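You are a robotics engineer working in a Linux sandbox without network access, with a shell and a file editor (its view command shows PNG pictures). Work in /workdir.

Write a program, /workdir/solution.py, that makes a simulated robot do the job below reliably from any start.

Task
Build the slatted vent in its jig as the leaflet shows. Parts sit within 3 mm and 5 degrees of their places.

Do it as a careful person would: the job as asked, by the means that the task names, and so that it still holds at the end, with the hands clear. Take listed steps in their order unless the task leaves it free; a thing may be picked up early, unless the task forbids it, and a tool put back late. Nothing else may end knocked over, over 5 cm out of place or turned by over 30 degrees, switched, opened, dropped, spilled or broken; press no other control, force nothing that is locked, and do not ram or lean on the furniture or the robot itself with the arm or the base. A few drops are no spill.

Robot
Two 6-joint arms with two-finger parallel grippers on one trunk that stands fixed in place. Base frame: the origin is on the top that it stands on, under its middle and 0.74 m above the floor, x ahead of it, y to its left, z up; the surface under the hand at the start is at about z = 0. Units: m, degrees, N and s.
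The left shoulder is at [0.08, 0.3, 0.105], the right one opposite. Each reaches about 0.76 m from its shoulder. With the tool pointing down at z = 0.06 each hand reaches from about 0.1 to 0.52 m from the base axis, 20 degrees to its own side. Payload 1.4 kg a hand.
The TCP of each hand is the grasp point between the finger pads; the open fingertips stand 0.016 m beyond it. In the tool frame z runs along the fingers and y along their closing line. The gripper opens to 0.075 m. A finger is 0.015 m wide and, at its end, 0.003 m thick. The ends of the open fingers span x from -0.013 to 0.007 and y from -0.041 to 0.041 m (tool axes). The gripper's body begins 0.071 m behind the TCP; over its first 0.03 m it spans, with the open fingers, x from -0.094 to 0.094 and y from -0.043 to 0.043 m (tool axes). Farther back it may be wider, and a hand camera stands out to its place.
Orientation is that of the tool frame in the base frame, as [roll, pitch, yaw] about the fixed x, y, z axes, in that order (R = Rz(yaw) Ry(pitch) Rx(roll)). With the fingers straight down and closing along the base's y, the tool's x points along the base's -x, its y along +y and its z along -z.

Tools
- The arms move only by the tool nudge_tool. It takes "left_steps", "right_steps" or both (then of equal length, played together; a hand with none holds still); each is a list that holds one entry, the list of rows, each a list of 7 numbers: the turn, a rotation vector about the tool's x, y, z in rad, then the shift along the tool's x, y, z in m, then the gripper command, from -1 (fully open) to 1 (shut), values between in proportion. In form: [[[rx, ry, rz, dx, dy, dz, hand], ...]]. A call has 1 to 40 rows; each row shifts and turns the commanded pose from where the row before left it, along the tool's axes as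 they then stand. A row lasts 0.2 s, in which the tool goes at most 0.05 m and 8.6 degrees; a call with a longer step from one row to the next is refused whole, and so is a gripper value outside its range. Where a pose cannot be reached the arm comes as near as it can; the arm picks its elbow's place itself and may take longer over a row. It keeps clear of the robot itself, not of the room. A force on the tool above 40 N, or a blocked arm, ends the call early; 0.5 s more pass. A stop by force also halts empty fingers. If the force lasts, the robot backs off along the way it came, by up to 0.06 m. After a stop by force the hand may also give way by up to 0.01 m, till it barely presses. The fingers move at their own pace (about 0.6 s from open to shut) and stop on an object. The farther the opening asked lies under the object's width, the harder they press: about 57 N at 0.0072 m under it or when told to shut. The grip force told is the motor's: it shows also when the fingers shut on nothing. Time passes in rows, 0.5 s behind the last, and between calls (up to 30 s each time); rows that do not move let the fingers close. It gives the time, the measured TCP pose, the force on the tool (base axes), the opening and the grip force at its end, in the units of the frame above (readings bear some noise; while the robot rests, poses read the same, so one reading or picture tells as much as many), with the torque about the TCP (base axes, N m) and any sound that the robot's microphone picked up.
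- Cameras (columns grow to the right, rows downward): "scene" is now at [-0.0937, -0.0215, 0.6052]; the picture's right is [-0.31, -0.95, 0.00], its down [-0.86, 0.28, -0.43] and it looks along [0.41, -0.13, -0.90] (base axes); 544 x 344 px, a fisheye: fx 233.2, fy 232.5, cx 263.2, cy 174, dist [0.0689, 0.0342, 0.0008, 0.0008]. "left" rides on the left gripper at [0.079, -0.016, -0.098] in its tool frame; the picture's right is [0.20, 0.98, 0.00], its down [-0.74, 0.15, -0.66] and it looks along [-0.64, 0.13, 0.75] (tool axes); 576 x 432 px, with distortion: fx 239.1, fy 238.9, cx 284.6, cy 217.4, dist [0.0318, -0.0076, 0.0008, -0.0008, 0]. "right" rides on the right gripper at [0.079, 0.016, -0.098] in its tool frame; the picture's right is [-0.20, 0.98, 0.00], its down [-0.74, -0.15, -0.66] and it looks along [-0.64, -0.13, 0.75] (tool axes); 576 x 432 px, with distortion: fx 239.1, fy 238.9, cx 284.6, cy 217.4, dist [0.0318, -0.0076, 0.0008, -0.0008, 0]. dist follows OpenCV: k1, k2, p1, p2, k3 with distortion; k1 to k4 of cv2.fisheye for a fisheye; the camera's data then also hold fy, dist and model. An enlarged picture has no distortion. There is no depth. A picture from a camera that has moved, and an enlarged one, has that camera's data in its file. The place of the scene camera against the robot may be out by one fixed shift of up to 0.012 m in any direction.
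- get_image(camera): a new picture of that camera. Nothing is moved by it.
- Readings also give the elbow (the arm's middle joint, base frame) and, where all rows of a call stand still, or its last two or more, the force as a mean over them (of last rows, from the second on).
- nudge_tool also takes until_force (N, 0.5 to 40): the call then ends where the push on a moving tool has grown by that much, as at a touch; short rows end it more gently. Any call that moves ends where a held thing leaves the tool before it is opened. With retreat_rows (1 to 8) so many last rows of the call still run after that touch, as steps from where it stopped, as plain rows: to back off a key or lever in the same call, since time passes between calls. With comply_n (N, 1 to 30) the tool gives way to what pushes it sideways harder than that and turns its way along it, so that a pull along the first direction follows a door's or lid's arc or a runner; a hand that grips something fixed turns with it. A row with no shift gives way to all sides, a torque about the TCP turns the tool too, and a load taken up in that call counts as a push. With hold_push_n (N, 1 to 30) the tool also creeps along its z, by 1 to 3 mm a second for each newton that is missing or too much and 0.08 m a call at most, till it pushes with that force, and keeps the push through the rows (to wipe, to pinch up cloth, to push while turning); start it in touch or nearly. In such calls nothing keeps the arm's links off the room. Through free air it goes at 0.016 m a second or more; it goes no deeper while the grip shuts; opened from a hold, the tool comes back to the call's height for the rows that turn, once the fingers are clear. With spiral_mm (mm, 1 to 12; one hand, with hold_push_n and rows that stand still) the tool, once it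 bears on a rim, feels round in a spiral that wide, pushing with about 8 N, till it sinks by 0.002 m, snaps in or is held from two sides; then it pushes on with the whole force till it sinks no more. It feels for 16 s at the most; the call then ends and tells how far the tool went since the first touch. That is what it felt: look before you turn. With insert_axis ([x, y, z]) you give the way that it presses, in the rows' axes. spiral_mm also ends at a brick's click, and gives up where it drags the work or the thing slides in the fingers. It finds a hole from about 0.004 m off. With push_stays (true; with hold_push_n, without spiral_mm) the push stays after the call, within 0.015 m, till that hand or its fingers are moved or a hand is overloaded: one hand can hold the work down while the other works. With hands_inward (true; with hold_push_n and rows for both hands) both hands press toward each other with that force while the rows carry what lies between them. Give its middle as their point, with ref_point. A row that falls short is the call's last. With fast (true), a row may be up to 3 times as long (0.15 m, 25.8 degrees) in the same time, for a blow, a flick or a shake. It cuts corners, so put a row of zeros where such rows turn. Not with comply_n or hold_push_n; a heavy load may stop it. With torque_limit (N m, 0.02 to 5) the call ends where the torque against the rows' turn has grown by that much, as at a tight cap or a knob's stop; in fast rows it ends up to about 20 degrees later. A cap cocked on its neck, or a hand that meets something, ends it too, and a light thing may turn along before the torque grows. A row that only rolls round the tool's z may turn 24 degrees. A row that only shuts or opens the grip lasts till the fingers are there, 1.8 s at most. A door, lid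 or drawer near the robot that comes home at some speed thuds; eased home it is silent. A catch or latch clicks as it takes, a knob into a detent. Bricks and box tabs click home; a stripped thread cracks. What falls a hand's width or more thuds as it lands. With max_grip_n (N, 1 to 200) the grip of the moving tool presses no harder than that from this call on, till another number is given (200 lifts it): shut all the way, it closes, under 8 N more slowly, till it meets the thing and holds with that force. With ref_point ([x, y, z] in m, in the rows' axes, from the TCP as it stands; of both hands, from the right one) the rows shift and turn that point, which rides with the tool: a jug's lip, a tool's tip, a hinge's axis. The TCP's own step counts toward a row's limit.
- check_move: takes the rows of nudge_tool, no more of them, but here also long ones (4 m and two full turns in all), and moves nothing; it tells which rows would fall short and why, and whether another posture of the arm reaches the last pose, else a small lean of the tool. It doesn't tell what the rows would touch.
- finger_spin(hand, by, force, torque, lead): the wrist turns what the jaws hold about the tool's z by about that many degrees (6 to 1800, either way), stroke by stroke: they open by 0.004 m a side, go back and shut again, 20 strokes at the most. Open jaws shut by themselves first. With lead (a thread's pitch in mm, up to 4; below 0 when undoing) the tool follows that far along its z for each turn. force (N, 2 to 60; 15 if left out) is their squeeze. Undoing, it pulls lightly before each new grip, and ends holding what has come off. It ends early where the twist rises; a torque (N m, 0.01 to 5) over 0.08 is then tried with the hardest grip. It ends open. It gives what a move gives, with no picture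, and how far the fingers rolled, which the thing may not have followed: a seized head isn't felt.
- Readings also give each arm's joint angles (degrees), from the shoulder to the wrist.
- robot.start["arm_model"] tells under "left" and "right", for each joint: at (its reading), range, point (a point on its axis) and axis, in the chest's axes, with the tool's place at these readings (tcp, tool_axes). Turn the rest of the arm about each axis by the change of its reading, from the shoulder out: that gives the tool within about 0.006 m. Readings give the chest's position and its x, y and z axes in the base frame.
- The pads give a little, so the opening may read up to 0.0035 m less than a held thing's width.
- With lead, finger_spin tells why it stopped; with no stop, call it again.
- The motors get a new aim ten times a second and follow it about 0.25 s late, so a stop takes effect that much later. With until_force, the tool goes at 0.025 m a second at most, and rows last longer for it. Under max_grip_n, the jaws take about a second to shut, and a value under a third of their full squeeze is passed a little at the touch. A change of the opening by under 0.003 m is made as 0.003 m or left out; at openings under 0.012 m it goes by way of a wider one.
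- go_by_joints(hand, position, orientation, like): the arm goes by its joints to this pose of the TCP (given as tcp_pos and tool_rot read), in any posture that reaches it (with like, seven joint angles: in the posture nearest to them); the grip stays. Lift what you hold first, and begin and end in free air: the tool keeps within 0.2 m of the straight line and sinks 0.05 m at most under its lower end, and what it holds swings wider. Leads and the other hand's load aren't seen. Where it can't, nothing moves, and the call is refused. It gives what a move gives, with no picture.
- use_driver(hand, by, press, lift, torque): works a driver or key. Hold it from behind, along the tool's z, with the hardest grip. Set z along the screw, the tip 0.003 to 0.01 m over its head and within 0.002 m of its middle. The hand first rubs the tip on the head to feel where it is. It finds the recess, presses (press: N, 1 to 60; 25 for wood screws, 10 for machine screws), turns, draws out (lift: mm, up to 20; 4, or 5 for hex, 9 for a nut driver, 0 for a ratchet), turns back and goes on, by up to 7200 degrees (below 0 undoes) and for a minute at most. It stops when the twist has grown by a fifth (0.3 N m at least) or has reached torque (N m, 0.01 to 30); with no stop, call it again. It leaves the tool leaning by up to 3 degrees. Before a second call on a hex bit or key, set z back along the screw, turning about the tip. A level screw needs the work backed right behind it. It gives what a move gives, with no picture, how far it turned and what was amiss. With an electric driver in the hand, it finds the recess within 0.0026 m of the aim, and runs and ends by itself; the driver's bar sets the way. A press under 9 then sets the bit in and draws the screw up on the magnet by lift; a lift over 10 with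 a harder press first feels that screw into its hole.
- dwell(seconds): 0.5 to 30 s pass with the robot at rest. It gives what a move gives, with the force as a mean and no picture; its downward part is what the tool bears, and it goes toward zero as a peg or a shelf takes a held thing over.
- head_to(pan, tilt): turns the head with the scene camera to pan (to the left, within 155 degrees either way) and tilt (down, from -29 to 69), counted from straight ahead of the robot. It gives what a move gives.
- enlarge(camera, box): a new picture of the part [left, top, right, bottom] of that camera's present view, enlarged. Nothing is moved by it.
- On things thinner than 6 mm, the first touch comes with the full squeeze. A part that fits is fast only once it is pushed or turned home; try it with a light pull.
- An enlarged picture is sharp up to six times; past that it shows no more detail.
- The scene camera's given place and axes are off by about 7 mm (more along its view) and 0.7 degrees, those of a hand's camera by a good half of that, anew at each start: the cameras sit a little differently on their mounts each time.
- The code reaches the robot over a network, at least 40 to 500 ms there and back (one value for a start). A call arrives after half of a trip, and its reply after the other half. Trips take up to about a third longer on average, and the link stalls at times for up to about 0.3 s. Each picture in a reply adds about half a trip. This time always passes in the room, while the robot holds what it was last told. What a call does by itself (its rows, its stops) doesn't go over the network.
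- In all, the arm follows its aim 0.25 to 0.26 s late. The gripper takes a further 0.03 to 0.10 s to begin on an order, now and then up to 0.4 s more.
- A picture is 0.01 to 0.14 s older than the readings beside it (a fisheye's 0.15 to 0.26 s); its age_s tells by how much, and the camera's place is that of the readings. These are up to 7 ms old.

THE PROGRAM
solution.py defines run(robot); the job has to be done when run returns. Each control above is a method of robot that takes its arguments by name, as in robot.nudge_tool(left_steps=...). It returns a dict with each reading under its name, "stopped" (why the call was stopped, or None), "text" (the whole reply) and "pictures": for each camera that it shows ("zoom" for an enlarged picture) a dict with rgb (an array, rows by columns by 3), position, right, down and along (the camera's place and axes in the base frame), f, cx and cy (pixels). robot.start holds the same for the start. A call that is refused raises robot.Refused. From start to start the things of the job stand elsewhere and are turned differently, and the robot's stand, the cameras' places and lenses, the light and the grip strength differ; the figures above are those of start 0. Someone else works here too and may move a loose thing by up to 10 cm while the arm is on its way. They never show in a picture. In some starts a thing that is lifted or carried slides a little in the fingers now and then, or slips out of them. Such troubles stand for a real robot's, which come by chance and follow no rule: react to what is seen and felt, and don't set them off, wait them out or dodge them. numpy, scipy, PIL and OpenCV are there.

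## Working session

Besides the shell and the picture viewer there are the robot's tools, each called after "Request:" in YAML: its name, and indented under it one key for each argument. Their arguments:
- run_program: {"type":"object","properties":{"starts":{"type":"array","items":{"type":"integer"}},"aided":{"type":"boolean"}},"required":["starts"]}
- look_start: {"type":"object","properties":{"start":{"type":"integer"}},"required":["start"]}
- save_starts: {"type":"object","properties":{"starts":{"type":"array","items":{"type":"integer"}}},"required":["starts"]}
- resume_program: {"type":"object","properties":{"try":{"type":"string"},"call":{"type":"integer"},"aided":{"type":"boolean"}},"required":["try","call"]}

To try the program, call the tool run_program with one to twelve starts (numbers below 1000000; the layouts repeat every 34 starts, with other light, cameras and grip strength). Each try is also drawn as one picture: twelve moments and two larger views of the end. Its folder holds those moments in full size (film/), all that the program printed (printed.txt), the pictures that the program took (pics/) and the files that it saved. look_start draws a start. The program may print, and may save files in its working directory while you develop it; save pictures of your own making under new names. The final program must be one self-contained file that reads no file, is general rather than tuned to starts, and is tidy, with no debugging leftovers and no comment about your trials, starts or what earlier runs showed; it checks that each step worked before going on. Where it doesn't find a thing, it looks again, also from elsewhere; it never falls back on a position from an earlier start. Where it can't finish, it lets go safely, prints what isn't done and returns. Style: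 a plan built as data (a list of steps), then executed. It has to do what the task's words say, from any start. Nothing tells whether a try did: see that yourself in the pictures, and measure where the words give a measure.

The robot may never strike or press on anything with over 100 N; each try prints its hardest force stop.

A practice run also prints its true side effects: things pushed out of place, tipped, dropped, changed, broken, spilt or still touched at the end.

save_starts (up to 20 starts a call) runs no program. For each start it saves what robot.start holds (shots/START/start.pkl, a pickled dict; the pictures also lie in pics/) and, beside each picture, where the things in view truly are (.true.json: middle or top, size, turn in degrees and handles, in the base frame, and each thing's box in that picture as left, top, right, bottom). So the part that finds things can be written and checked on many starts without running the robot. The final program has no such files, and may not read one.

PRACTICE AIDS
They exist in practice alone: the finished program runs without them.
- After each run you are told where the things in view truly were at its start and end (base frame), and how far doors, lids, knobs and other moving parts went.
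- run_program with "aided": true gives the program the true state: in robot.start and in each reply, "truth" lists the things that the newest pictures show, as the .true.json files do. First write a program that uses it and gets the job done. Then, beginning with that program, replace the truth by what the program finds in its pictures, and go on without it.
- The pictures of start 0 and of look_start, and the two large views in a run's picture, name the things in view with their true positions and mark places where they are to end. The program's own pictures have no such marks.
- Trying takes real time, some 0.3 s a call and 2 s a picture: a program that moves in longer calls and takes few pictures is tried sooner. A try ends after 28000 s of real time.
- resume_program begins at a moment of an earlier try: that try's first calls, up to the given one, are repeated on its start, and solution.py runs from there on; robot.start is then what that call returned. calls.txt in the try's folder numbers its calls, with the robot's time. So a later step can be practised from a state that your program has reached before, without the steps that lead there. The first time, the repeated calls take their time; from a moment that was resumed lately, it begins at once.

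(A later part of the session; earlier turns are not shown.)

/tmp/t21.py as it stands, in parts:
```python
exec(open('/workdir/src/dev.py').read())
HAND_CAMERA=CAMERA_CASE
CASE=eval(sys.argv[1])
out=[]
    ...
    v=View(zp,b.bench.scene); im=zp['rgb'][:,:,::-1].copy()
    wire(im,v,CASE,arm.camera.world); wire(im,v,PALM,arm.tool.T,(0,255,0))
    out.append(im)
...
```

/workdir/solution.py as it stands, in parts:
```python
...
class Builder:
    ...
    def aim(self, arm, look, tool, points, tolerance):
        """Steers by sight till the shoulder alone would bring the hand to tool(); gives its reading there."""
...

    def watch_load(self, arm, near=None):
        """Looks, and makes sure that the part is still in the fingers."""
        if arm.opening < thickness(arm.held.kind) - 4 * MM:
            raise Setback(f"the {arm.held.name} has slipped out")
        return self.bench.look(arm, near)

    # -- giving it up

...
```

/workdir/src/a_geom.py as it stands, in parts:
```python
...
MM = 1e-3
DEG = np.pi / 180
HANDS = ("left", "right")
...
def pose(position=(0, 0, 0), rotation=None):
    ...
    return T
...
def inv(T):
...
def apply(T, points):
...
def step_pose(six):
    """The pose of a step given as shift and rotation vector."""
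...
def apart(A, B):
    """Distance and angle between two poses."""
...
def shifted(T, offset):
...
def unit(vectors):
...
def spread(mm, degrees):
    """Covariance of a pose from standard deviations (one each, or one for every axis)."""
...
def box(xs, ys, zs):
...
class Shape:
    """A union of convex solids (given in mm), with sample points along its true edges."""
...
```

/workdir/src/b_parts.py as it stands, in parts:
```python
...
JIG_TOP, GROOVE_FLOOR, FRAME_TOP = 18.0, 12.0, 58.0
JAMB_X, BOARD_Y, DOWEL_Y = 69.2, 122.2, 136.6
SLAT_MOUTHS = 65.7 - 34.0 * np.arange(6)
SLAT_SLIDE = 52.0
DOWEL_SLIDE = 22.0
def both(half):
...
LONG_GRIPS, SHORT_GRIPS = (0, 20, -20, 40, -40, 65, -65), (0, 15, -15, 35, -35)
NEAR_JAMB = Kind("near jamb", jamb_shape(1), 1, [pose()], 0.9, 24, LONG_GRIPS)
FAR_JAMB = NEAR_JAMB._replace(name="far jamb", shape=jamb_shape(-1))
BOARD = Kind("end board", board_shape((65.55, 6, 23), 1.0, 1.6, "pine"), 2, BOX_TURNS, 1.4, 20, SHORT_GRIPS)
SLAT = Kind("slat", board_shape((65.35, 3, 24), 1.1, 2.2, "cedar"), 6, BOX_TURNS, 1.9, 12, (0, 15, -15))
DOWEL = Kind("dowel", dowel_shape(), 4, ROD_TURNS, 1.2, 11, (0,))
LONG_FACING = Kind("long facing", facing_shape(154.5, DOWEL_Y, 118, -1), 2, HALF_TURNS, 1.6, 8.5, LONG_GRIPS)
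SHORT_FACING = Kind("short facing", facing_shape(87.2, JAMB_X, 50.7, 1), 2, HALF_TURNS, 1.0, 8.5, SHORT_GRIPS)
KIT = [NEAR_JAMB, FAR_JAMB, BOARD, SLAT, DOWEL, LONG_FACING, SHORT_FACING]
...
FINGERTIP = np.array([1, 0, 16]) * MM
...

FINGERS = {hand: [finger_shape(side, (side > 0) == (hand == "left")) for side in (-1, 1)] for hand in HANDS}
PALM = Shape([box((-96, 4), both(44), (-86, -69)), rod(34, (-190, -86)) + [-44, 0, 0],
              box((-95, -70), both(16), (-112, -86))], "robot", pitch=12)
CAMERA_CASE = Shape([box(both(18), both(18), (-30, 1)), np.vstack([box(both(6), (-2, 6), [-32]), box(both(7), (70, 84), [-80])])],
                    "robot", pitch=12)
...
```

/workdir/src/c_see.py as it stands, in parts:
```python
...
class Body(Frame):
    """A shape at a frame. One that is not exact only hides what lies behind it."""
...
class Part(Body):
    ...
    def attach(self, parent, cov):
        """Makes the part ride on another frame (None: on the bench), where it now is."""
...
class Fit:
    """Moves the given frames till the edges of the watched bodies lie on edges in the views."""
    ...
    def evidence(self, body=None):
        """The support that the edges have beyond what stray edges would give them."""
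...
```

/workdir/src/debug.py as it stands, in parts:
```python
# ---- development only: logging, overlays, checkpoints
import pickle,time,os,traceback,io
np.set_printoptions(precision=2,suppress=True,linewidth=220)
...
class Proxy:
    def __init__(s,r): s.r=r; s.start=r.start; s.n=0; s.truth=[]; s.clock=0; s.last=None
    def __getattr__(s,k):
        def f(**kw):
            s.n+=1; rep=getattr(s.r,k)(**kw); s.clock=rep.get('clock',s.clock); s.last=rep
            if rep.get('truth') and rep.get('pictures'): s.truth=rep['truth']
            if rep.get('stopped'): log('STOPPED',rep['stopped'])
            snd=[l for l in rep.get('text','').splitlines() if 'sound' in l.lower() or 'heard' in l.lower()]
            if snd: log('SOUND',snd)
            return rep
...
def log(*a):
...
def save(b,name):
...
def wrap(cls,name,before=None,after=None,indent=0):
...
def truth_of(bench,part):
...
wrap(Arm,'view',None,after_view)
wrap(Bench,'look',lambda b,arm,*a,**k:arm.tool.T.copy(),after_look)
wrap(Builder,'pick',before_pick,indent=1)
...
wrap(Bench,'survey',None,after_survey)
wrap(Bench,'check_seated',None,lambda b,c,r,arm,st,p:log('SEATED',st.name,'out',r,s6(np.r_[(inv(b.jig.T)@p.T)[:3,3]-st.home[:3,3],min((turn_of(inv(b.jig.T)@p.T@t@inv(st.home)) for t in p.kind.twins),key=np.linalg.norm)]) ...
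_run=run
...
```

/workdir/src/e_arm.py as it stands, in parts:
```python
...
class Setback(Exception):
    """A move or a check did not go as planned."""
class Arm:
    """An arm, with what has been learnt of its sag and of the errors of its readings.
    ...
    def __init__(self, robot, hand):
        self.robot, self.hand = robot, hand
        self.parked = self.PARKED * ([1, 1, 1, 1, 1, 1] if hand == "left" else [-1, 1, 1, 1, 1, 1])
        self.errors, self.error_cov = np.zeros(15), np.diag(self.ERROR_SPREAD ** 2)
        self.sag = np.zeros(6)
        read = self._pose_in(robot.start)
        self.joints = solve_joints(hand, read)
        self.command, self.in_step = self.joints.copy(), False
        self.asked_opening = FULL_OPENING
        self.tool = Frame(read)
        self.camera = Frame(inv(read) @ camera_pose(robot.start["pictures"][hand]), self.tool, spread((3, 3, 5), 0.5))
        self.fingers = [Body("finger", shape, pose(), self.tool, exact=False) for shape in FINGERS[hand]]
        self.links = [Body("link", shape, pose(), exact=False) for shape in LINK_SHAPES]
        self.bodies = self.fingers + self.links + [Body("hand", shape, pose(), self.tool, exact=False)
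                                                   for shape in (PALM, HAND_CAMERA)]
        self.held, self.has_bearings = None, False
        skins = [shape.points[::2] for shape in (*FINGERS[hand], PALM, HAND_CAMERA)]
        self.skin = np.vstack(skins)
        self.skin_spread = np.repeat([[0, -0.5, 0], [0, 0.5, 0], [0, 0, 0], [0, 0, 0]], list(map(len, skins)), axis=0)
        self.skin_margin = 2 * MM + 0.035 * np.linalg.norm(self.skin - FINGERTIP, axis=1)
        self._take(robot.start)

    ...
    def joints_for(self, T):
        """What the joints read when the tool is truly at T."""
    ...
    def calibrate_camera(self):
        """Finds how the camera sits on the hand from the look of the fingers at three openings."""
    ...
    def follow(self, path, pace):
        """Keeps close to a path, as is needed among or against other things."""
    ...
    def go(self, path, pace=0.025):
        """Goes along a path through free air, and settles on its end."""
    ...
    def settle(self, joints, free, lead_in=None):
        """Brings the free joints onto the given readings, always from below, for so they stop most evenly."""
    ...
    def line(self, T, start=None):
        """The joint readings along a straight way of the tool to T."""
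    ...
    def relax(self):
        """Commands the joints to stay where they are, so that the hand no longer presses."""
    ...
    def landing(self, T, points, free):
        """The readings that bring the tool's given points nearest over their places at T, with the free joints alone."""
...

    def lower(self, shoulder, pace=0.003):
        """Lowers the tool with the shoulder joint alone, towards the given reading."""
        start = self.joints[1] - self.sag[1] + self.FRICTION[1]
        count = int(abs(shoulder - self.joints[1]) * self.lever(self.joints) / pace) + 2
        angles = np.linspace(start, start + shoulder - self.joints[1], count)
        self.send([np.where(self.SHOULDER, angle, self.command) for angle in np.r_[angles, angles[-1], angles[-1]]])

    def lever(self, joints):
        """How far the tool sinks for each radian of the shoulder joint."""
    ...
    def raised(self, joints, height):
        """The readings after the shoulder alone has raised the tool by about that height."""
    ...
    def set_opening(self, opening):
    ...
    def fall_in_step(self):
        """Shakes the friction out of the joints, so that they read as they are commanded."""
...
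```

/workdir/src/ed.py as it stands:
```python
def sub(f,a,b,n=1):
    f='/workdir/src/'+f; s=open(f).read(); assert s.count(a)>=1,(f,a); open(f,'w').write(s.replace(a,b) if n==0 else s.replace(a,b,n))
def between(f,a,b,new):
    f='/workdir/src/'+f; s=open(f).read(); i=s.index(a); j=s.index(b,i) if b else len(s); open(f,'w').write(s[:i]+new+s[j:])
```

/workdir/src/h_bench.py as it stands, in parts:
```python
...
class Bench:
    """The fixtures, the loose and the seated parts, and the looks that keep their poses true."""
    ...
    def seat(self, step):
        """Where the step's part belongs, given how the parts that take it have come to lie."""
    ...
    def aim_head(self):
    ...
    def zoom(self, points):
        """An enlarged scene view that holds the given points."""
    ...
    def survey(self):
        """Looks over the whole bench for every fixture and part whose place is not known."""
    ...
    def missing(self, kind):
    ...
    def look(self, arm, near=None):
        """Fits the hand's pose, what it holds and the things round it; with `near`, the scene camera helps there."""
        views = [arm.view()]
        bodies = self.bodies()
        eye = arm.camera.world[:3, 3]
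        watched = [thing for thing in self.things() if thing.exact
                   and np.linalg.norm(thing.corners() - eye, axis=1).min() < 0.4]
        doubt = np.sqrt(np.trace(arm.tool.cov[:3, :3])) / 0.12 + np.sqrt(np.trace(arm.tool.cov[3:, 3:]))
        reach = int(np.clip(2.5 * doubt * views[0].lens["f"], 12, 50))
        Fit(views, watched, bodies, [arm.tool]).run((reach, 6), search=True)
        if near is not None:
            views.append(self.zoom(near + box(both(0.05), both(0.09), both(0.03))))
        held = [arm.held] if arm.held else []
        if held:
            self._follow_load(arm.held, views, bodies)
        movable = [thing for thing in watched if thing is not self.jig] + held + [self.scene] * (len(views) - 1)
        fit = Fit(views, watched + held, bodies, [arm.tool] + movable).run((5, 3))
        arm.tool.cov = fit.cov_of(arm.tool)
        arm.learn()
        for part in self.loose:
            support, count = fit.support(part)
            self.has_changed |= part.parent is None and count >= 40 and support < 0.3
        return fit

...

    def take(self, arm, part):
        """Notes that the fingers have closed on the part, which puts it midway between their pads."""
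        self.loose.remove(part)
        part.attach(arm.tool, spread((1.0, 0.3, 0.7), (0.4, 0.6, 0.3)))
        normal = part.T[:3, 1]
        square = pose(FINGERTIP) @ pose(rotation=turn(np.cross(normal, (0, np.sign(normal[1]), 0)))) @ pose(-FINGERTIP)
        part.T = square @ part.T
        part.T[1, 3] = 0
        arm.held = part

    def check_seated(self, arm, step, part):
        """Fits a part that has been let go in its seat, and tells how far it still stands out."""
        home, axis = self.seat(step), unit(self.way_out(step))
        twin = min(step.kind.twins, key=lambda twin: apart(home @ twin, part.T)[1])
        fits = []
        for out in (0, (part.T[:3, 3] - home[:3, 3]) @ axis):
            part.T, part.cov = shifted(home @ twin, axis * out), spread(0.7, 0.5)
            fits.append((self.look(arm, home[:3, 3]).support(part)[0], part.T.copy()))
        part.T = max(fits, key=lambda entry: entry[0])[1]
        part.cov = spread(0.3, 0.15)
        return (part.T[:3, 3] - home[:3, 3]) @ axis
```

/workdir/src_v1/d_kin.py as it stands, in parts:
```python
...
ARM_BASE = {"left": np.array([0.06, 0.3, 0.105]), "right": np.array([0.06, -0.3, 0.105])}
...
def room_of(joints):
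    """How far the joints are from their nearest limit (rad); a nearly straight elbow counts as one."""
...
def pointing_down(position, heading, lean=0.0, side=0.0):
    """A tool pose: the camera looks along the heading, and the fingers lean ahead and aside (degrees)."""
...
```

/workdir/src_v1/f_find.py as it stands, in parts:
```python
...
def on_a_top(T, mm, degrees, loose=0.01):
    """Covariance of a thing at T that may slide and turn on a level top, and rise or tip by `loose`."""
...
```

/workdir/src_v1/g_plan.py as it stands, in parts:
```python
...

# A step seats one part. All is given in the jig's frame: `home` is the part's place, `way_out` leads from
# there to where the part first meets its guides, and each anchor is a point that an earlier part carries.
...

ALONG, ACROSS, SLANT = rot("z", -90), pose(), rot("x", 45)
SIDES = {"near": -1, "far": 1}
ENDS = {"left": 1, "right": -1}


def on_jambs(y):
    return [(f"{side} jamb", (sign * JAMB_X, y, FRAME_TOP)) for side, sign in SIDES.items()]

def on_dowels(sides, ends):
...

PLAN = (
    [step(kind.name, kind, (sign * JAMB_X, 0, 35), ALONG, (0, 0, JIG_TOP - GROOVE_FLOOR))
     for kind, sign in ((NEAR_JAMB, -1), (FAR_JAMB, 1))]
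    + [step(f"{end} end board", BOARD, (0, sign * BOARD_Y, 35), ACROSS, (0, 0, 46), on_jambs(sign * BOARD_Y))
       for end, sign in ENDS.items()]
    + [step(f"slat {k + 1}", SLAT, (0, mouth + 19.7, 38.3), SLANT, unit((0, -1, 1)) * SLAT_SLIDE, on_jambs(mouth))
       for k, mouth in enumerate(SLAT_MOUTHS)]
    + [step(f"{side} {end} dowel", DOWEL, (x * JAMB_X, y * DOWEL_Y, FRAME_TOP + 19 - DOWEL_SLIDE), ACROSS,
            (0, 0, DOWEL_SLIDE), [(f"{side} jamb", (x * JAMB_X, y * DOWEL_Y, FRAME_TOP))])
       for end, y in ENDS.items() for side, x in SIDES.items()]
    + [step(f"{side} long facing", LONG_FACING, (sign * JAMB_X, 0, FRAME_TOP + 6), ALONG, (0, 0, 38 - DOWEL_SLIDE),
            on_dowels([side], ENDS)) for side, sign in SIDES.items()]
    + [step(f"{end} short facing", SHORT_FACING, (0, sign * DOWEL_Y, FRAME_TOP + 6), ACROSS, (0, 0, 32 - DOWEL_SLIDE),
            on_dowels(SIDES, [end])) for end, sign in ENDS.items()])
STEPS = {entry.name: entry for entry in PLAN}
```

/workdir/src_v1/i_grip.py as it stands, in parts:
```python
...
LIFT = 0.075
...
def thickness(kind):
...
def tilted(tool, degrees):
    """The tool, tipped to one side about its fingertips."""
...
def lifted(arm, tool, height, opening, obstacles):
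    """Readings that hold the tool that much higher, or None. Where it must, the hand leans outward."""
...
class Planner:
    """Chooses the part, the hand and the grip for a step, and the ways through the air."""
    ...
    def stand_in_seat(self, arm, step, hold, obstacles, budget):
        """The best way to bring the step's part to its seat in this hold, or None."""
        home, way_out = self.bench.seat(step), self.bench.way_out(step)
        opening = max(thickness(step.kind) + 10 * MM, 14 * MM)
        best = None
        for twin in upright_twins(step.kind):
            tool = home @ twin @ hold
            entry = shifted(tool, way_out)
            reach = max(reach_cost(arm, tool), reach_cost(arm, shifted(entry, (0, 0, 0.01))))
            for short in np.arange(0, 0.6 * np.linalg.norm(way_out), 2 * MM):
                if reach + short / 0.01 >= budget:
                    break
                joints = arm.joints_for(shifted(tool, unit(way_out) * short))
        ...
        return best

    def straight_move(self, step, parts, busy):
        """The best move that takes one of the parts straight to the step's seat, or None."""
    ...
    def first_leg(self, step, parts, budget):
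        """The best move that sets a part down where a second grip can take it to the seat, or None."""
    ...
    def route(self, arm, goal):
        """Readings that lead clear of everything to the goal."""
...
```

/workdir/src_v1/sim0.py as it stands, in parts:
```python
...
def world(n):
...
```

View /workdir/pics/m.png

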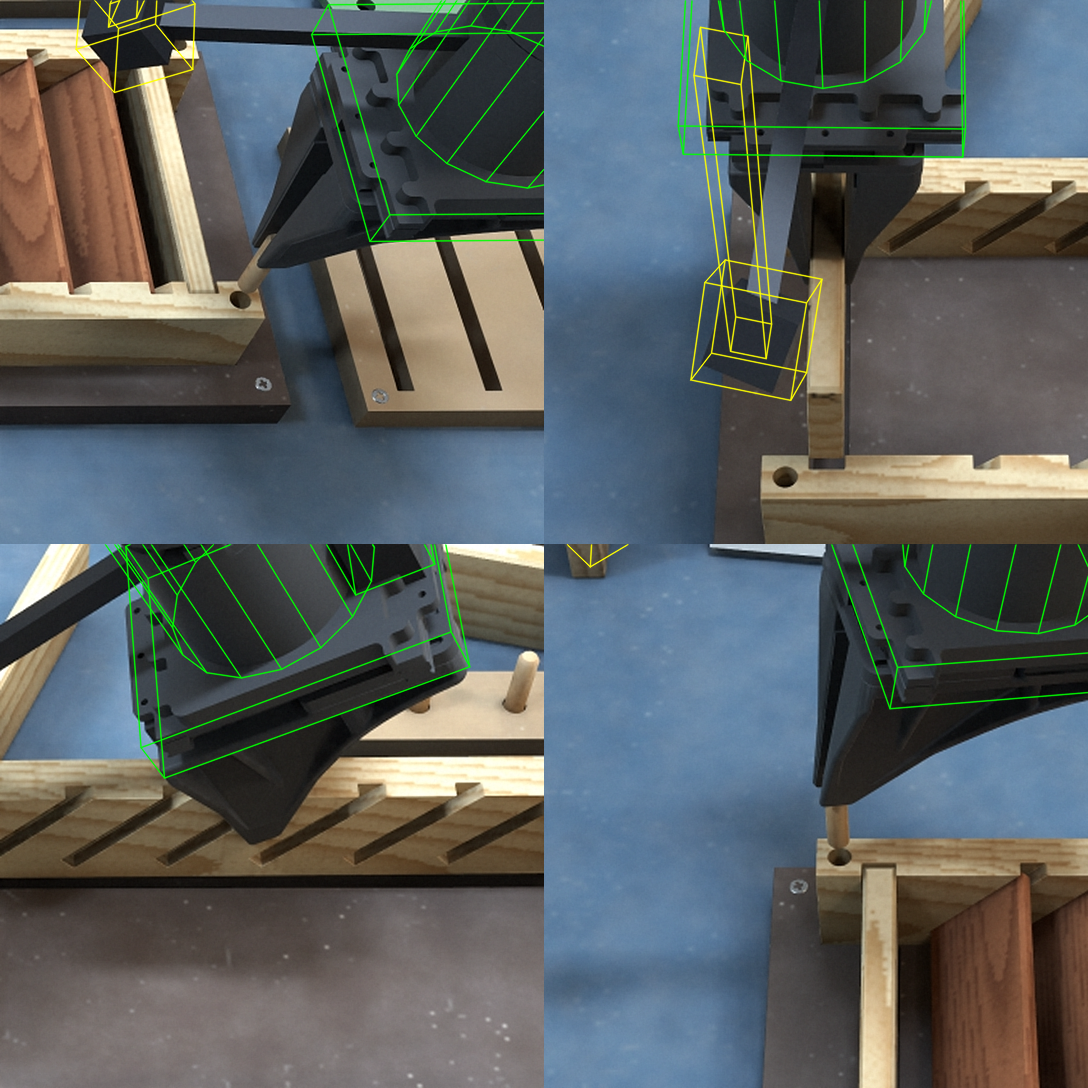

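```bash
cd /workdir && python3 - <<'E'
exec(open('/workdir/src/ed.py').read())
between('b_parts.py','CAMERA_CASE = ','STAND = ','')
sub('b_parts.py','''

FINGERS = {''','''

def camera_shape(mount):
    """A hand's camera and the bar that carries it, in the tool's frame."""
    case = apply(mount, box(both(14), both(14), (-22, -3)) * MM) / MM
    joint = box(both(5.5), both(5.5), both(5.5))
    return Shape([case, np.vstack([joint + case.mean(0) - (0, 0, 3), joint + (-44, 0, -145)])], "robot", pitch=8)


FINGERS = {''')
sub('e_arm.py','''        self.bodies = self.fingers + self.links + [Body("hand", shape, pose(), self.tool, exact=False)
                                                   for shape in (PALM, HAND_CAMERA)]
''','''        rigid = [PALM, camera_shape(self.camera.T)]
        self.bodies = self.fingers + self.links + [Body("hand", shape, pose(), self.tool, exact=False) for shape in rigid]
''')
sub('e_arm.py','(*FINGERS[hand], PALM, HAND_CAMERA)','FINGERS[hand] + rigid')
E
sed -i 's/^HAND_CAMERA=CAMERA_CASE/HAND_CAMERA=PALM/; s/^CASE=.*//; s/wire(im,v,CASE,arm.camera.world)/wire(im,v,camera_shape(arm.camera.T),arm.tool.T)/' /tmp/t21.py; python3 /tmp/t21.py; python3 -c "
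import cv2; im=cv2.imread('/workdir/pics/m.png'); cv2.imwrite('/workdir/pics/m.png',cv2.resize(im[:800],None,fx=.7,fy=.7,interpolation=cv2.INTER_AREA))"
```

```text
(no output)
```

View /workdir/pics/m.png

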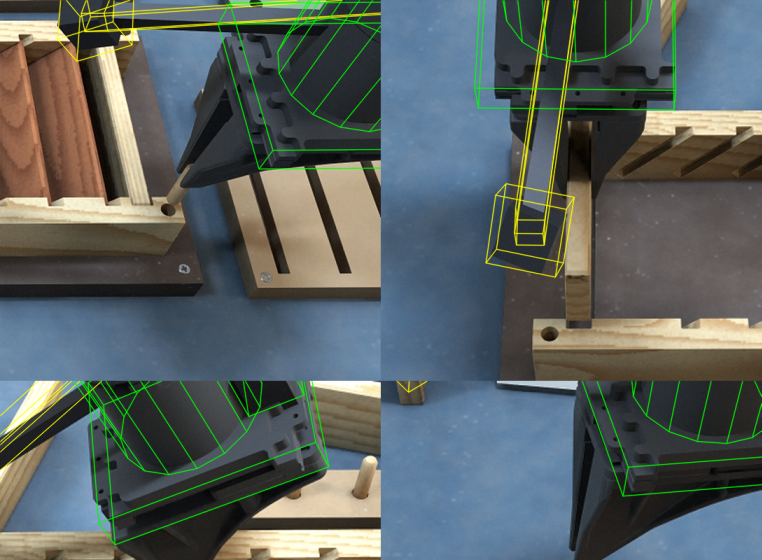

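```bash
cd /workdir && python3 - <<'E'
exec(open('/workdir/src/ed.py').read())
sub('b_parts.py','(-44, 0, -145)','(-44, 0, -133)')
sub('b_parts.py','[pose()], 0.9, 24','[pose()], 1.5, 24')
sub('b_parts.py','HALF_TURNS, 1.0, 8.5','HALF_TURNS, 1.4, 8.5')
between('g_plan.py','# A step seats','ALONG, ACROSS','''# A step seats one part; its figures are in the jig's axes, in mm and degrees.
#   home     the part's place
#   way_out  leads from there to where the part first meets its guides
#   way_in   shifts and tilts from home: where the part is set on, and how it is then worked in
#   nestle   the side to which it is held while it goes home, so as to leave room for later parts
#   anchors  points on earlier parts that take it
Step = namedtuple("Step", "name kind home way_out way_in nestle anchors")
LEVEL = (0, 0, 0)


def step(name, kind, place, facing, way_out, anchors=(), way_in=None, nestle=(0, 0, 0)):
    poses = [inv(facing) @ step_pose(np.r_[np.array(shift) * MM, np.array(tilt) * DEG]) @ facing
             for shift, tilt in way_in or [(way_out, LEVEL)]]
    return Step(name, kind, pose(np.array(place) * MM) @ facing, np.array(way_out) * MM, poses, np.array(nestle) * MM,
                [(host, np.array(point) * MM) for host, point in anchors])


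''')
sub('g_plan.py','''ENDS = {"left": 1, "right": -1}
''','''ENDS = {"left": 1, "right": -1}
UP_THE_SLANT = unit((0, -1, 1))
CORNER_FIRST = [((0, -2.5, 10.4), (-1.5, -4, 0)), ((-4, 2, 6), (-1.5, -4, 0)), ((-1.5, 1.5, -2), LEVEL)]
DOWN_THE_SLANT = [(UP_THE_SLANT * SLAT_SLIDE, LEVEL), (UP_THE_SLANT * (SLAT_SLIDE - 12), LEVEL)]
''')
between('g_plan.py','PLAN = (','STEPS = ','''PLAN = (
    [step(kind.name, kind, (sign * JAMB_X, 0, 35), ALONG, (0, 0, JIG_TOP - GROOVE_FLOOR), way_in=CORNER_FIRST)
     for kind, sign in ((NEAR_JAMB, -1), (FAR_JAMB, 1))]
    + [step(f"{end} end board", BOARD, (0, sign * BOARD_Y, 35), ACROSS, (0, 0, 46), on_jambs(sign * BOARD_Y))
       for end, sign in ENDS.items()]
    + [step(f"slat {k + 1}", SLAT, (0, mouth + 19.7, 38.3), SLANT, UP_THE_SLANT * SLAT_SLIDE, on_jambs(mouth),
            way_in=DOWN_THE_SLANT) for k, mouth in enumerate(SLAT_MOUTHS)]
    + [step(f"{side} {end} dowel", DOWEL, (x * JAMB_X, y * DOWEL_Y, FRAME_TOP + 19 - DOWEL_SLIDE), ACROSS,
            (0, 0, DOWEL_SLIDE), [(f"{side} jamb", (x * JAMB_X, y * DOWEL_Y, FRAME_TOP))])
       for end, y in ENDS.items() for side, x in SIDES.items()]
    + [step(f"{side} long facing", LONG_FACING, (sign * JAMB_X, 0, FRAME_TOP + 6), ALONG, (0, 0, 38 - DOWEL_SLIDE),
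            on_dowels([side], ENDS), nestle=(sign * 2, 0, 0)) for side, sign in SIDES.items()]
    + [step(f"{end} short facing", SHORT_FACING, (0, sign * DOWEL_Y, FRAME_TOP + 6), ACROSS, (0, 0, 32 - DOWEL_SLIDE),
            on_dowels(SIDES, [end]), nestle=(0, sign * 1.2, 0)) for end, sign in ENDS.items()])
''')
sub('i_grip.py','entry = shifted(tool, way_out)','entry = home @ step.way_in[0] @ twin @ hold')
sub('e_arm.py','start = self.joints[1] - self.sag[1] + self.FRICTION[1]','start = max(self.command[1], self.joints[1] - self.sag[1] + self.FRICTION[1])')
sub('h_bench.py','''with `near`, the scene camera helps there."""''','''the scene camera helps at the points `near`."""''')
sub('h_bench.py','self.zoom(near + box(both(0.05), both(0.09), both(0.03)))','self.zoom((near[:, None] + box(both(0.03), both(0.04), both(0.01))).reshape(-1, 3))')
between('h_bench.py','    def check_seated',None,'''    def check_seated(self, arm, step):
        """Fits a part that has been let go in its seat, and tells how far it still stands out."""
        part, home, axis = self.seated[step.name], self.seat(step), unit(self.way_out(step))
        home = min((home @ twin for twin in step.kind.twins), key=lambda T: apart(T, part.T)[1])
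        released = (part.T[:3, 3] - home[:3, 3]) @ axis
        guesses = [part.T] + [shifted(home, axis * out) for out in np.arange(0, max(released, 0) + 4 * MM, 4 * MM)]
        part.T, part.cov = home, spread(0.7, 0.5)
        seen = self.look(arm, part.corners())
        scores = []
        for T in guesses:
            part.T = T
            Fit(seen.views, [part], seen.bodies, [part]).run((5, 3))
            scores.append((Fit(seen.views, seen.watched, seen.bodies, []).run((3,)).evidence(), part.T))
        part.T, part.cov = max(scores, key=lambda entry: entry[0])[1], spread(0.3, 0.15)
        return (part.T[:3, 3] - home[:3, 3]) @ axis
''')
E
cat > src/j_do.py <<'E'


# ---------------------------------------------------------------- working a held part into its seat

def underside(part):
    """The lowest corners of a held part, in the tool's frame."""
    shape = part.shape
    return apply(part.T, shape.corners[shape.corners[:, 2] < shape.low[2] + 0.1 * MM])


class Seating:
    """Brings the part that an arm holds from above its seat down into it."""

    GAP = 7 * MM
    PUSHES = ((2, None), (5, None), (6, "shift"), (8, "wiggle"), (6, "shift"), (10, "wiggle"), (9, "shift"), (12, "wiggle"))

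    def __init__(self, bench, arm, step, stand):
        self.bench, self.arm, self.step, self.stand, self.part = bench, arm, step, stand, arm.held
        way_out = bench.way_out(step)
        self.axis, self.slide = unit(way_out), np.linalg.norm(way_out)

    def tool(self, way=pose()):
        return self.bench.seat(self.step) @ way @ self.stand.twin @ inv(self.part.T)

    def tool_out(self, out, aside=0):
        return shifted(self.tool(), self.axis * out + aside)

    def entry(self):
        return self.tool(self.step.way_in[0])

    def look(self):
        self.bench.watch_load(self.arm, apply(self.entry(), underside(self.part)))

    def still_out(self):
        corners = underside(self.part)
        return (apply(self.arm.tool.T, corners) - apply(self.tool(), corners))[:, 2].max() / self.axis[2]

    def has_entered(self):
        return self.still_out() < self.slide - 2.2 * MM

    def wiggle(self, size):
        arm = self.arm
        arm.wiggle(arm.landing(self.tool_out(self.still_out()), underside(self.part), arm.SHOULDER | arm.FINE)[0], size)

    def enter(self):
        """Sets the part on the mouth of its guides and works it in; tells whether it has entered."""
        arm = self.arm
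        arm.go([arm.raised(arm.joints_for(self.entry()), self.GAP)], pace=0.01)
        arm.settle(arm.landing(self.entry(), underside(self.part), arm.SHOULDER | arm.FINE)[0], arm.FINE)
        shoulder = arm.aim(self.look, self.entry, lambda: underside(self.part), self.step.kind.play * MM / 2)
        arm.lower(shoulder + 7 * MM / arm.lever(arm.joints))
        if len(self.step.way_in) > 1:
            arm.follow([arm.joints_for(self.tool(way)) for way in self.step.way_in[1:]], pace=0.002)
        self.look()
        for size in (0.7, 1.3):
            if not self.has_entered():
                self.wiggle(size)
                arm.lower(arm.joints[1] + 2 * MM / arm.lever(arm.joints))
                self.look()
        return self.has_entered()

    def push_home(self):
        """Pushes the part home. Where one end hangs, it eases off and shifts the part towards the other."""
        arm, short = self.arm, self.stand.short
        for count, (push, remedy) in enumerate(self.PUSHES):
            aside = self.bench.jig.T[:3, :3] @ self.step.nestle
            if remedy == "shift":
                along = self.part.world[:3, 0]
                aside += 2.5 * MM * along * (-np.sign(along[2]) if abs(along[2]) > 0.6 * DEG else (-1) ** (count // 2))
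                arm.relax()
                arm.follow(arm.line(shifted(arm.tool.T, aside + 0.7 * MM * self.axis)), pace=0.002)
            arm.follow(arm.line(self.tool_out(short - push * MM, aside)), pace=0.005)
            if remedy == "wiggle":
                self.wiggle(0.7)
            self.look()
            if self.still_out() < 1.2 * short + 2.5 * MM:
                return True
        return False

    def back_out(self):
        self.arm.follow(self.arm.line(self.tool_out(self.slide + 3 * MM)), pace=0.004)

    def run(self):
        for _ in range(6):
            if self.enter() and self.push_home():
                return
            self.back_out()
        raise Setback(f"the {self.step.name} does not go in")


# ---------------------------------------------------------------- doing the job

class Builder:
    """Carries out the steps of the plan."""

    def __init__(self, robot):
        self.arms = [Arm(robot, hand) for hand in HANDS]
        self.bench = Bench(robot, self.arms)
        self.planner = Planner(self.bench)
        self.busy = None

    def prepare(self):
        for arm in self.arms:
            arm.calibrate_camera()
            arm.go([arm.raised(arm.joints, 0.1), arm.parked])
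            arm.fall_in_step()
        self.bench.aim_head()
        self.bench.survey()

    # -- getting about

    def travel(self, arm, goal):
        if goal is None:
            raise Setback(f"the {arm.hand} arm has no room above its goal")
        arm.go(self.planner.route(arm, goal), pace=0.03 if arm.held else 0.04)

    def park(self):
        if self.busy:
            self.travel(self.busy, self.busy.parked)
            self.busy = None

    def call_on(self, arm):
        """Makes way for this arm; the first time, it takes its bearings over the jig."""
        if arm is not self.busy:
            self.park()
        self.busy = arm
        if not arm.has_bearings:
            side = np.sign(ARM_BASE[arm.hand][1])
            for x, y, z, heading in ((0, 0.1, 0.17, -20), (0.02, 0.04, 0.12, -70)):
                place = apply(self.bench.jig.T, (x, side * y, z))
                self.travel(arm, arm.joints_for(pointing_down(place, side * heading, 18)))
                self.bench.look(arm)
            arm.has_bearings = True

    # -- taking a part

    def pick(self, move):
        arm, part, take = move.arm, move.part, move.take
        part.T = part.T @ take.twin
        depth = part.kind.grip_depth * MM

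        def tool():
            return tilted(part.world @ move.hold, take.tilt)

        def look():
            support, count = self.bench.look(arm).support(part)
            if support < 0.3 or count < 8:
                self.bench.loose.remove(part)
                raise Setback(f"the {part.name} is not where it was")
            if self.bench.has_changed:
                raise Setback("a part has been moved")

        self.call_on(arm)
        arm.asked_opening = take.opening
        self.travel(arm, lifted(arm, tool(), LIFT, take.opening, self.planner.obstacles()))
        look()
        arm.go([arm.raised(arm.joints_for(tool()), depth + 0.012)])
        tips = FINGERTIP + box(both(0.015), both(take.opening / 2), [0])
        shoulder = arm.aim(look, tool, lambda: tips, 1.5 * MM)
        for _ in range(3):
            arm.lower(shoulder)
            look()
            shoulder = arm.landing(tool(), tips, arm.SHOULDER)[0][1]
            if (shoulder - arm.joints[1]) * arm.lever(arm.joints) < 1.5 * MM:
                break
        arm.set_opening(0)
        if not -4 * MM < arm.opening - thickness(part.kind) < 2.5 * MM:
            raise Setback(f"the fingers did not close on the {part.name}")
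        self.bench.take(arm, part)
        self.bench.watch_load(arm)
        obstacles, start = self.planner.obstacles(), arm.tool.T.copy()
        rise = [lifted(arm, start, height, arm.opening, obstacles) for height in (0.008, 0.016, 0.03, 0.05, LIFT)]
        arm.follow([joints for joints in rise if joints is not None], pace=0.012)
        self.bench.watch_load(arm)

    # -- giving it up

    def let_go(self, arm, opening, back):
        """Opens the fingers without strain in the arm, and tells where they will be clear of the part."""
        part = arm.held
        arm.relax()
        arm.set_opening(opening)
        arm.held = None
        part.attach(None, spread(1, 1))
        return shifted(arm.tool.T, back * (part.kind.grip_depth + 8) * MM)

    def withdraw(self, arm, tool):
        obstacles = self.planner.obstacles()
        rise = lifted(arm, tool, 0.015, arm.opening, obstacles)
        first = arm.line(tool) if room_of(arm.joints_for(tool)) > DEG else []
        arm.follow(first + [arm.raised(arm.joints, 0.04) if rise is None else rise], pace=0.008)

    def set_down(self, move):
        arm, part = move.arm, move.part

        def tool():
            return move.spot @ move.give.twin @ inv(part.T)

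        self.travel(arm, lifted(arm, tool(), LIFT / 2, arm.opening, self.planner.obstacles()))
        self.bench.watch_load(arm)
        arm.go([arm.raised(arm.joints_for(tool()), Seating.GAP)], pace=0.01)
        self.bench.watch_load(arm)
        arm.lower(arm.landing(shifted(tool(), (0, 0, -3 * MM)), underside(part), arm.SHOULDER)[0][1])
        self.bench.watch_load(arm)
        clear = self.let_go(arm, move.give.opening, np.array([0, 0, 1]))
        part.T = move.spot @ move.give.twin
        part.cov = on_a_top(part.T, 4, 1.5, 0.05)
        self.bench.loose.append(part)
        self.withdraw(arm, clear)
        self.bench.look(arm)
        part.cov = on_a_top(part.T, 1.5, 0.6, 0.05)

    def insert(self, step, move):
        arm, part, bench = move.arm, move.part, self.bench
        seating = Seating(bench, arm, step, move.give)
        self.travel(arm, lifted(arm, seating.entry(), LIFT / 2, arm.opening, self.planner.obstacles()))
        bench.watch_load(arm)
        seating.run()
        clear = self.let_go(arm, move.give.opening, seating.axis)
        bench.seated[step.name] = part
        self.withdraw(arm, clear)
        bench.check_seated(arm, step)

    def advance(self, step):
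        """Brings a part to the step's seat, or to a spot from where it can be brought there."""
        if self.bench.has_changed or self.bench.missing(step.kind):
            self.park()
            self.bench.survey()
        parts = [part for part in self.bench.loose if part.kind is step.kind]
        move = self.planner.straight_move(step, parts, self.busy)
        if move is None or move.cost > 4:
            move = self.planner.first_leg(step, parts, move.cost - 2 if move else 9) or move
        if move is None:
            raise Setback(f"no hand can bring the {step.name} to its place")
        self.pick(move)
        if move.spot is None:
            self.insert(step, move)
        else:
            self.set_down(move)

    def recover(self):
        """After a setback, frees the hand and looks over the bench again."""
        arm = self.busy
        if arm:
            if arm.held and arm.opening > thickness(arm.held.kind) - 4 * MM:
                raise Setback("stuck with a part in the hand")
            arm.held = None
            if arm.asked_opening == 0:
                arm.set_opening(arm.opening + 12 * MM)
            if arm.tool.T[2, 3] < 0.1:
                self.withdraw(arm, shifted(arm.tool.T, (0, 0, 0.04)))
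            self.park()
            if not arm.in_step:
                arm.fall_in_step()
        self.bench.survey()

    def do(self, step):
        for _ in range(4):
            try:
                self.advance(step)
            except Setback as setback:
                print(f"{step.name}: {setback}")
                self.recover()
            if step.name in self.bench.seated:
                return
        raise Setback(f"the {step.name} could not be seated")


def run(robot):
    builder = Builder(robot)
    builder.prepare()
    for step in PLAN:
        builder.do(step)
    builder.park()
E
python3 - <<'E'
exec(open('/workdir/src/ed.py').read())
sub('e_arm.py','''    def lower(self, shoulder''','''    def aim(self, look, tool, points, tolerance):
        """Steers by sight till the shoulder alone would bring the hand to tool(); gives its reading there."""
        for turns_left in range(5, -1, -1):
            look()
            joints, miss = self.landing(tool(), points(), self.SHOULDER)
            if miss < tolerance or not turns_left:
                return joints[1]
            self.settle(self.landing(tool(), points(), self.SHOULDER | self.FINE)[0], self.FINE)

    def lower(self, shoulder''')
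sub('h_bench.py','''    def take(self, arm, part):''','''    def watch_load(self, arm, near=None):
        """Looks, and makes sure that the part is still in the fingers."""
        if arm.opening < thickness(arm.held.kind) - 4 * MM:
            raise Setback(f"the {arm.held.name} has slipped out")
        return self.look(arm, near)

    def take(self, arm, part):''')
sub('debug.py',"lambda b,c,r,arm,st,p:log('SEATED',st.name,'out',r,","lambda b,c,r,arm,st:(p:=b.seated[st.name]) and log('SEATED',st.name,'out %.1f'%(r*1e3),truth_of(b,p),")
sub('debug.py',"wrap(Bench,'look',lambda b,arm,*a,**k:arm.tool.T.copy(),after_look)","""def before_look(b,arm,*a,**k):
    os.makedirs('lk',exist_ok=True); save((b,arm,a,_P.pics,_STEP and _STEP.name),'lk/%04d.pkl'%(_P.n+1)); return arm.tool.T.copy()
wrap(Bench,'look',before_look,after_look)
for nm in ('enter','push_home','back_out'): wrap(Seating,nm,(lambda nm:lambda b,*a,**k:log(nm.upper()))(nm))""")
sub('debug.py',"s.n=0; s.truth","s.n=0; s.pics=0; s.truth")
sub('debug.py',"s.n+=1; rep=","s.n+=1; s.pics+=k in('get_image','enlarge'); rep=")
sub('debug.py',"    log(m)\n","    log(m); json.dump(_P.truth,open('lk/%04d.json'%_P.n,'w'),default=list)\n")
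sub('debug.py',"import pickle,","import json,pickle,")
s=open('/workdir/sm').read()
s=s.replace("look%3d set%2d low%2d wig%2d","look%3d set%2d ent%d fol%2d wig%2d").replace("cur['lower'],","cur['ENTER'],cur['follow'],").replace("lower=0,","ENTER=0,follow=0,")
open('/workdir/sm','w').write(s)
E
python3 src/sim0.py 2 5 && python3 src/build.py debug
```

```text
2 -0.1 1s l0.5 l1.5 r0.9 r1.7 r0.0 r0.0 r0.0 r0.0 r0.0 r3.7:s30 r0.0 r0.9 r0.0 r0.0 l2.0 l2.5 r1.5 r0.9
5 0 1s l0.0 l0.5 l0.3 l2.2 r0.4 r0.0 r0.0 r0.0 r0.0 r3.7:s30 r1.2 l1.9 r0.4 r0.0 l1.3 l1.6 r2.5 r0.9
1935 lines
```

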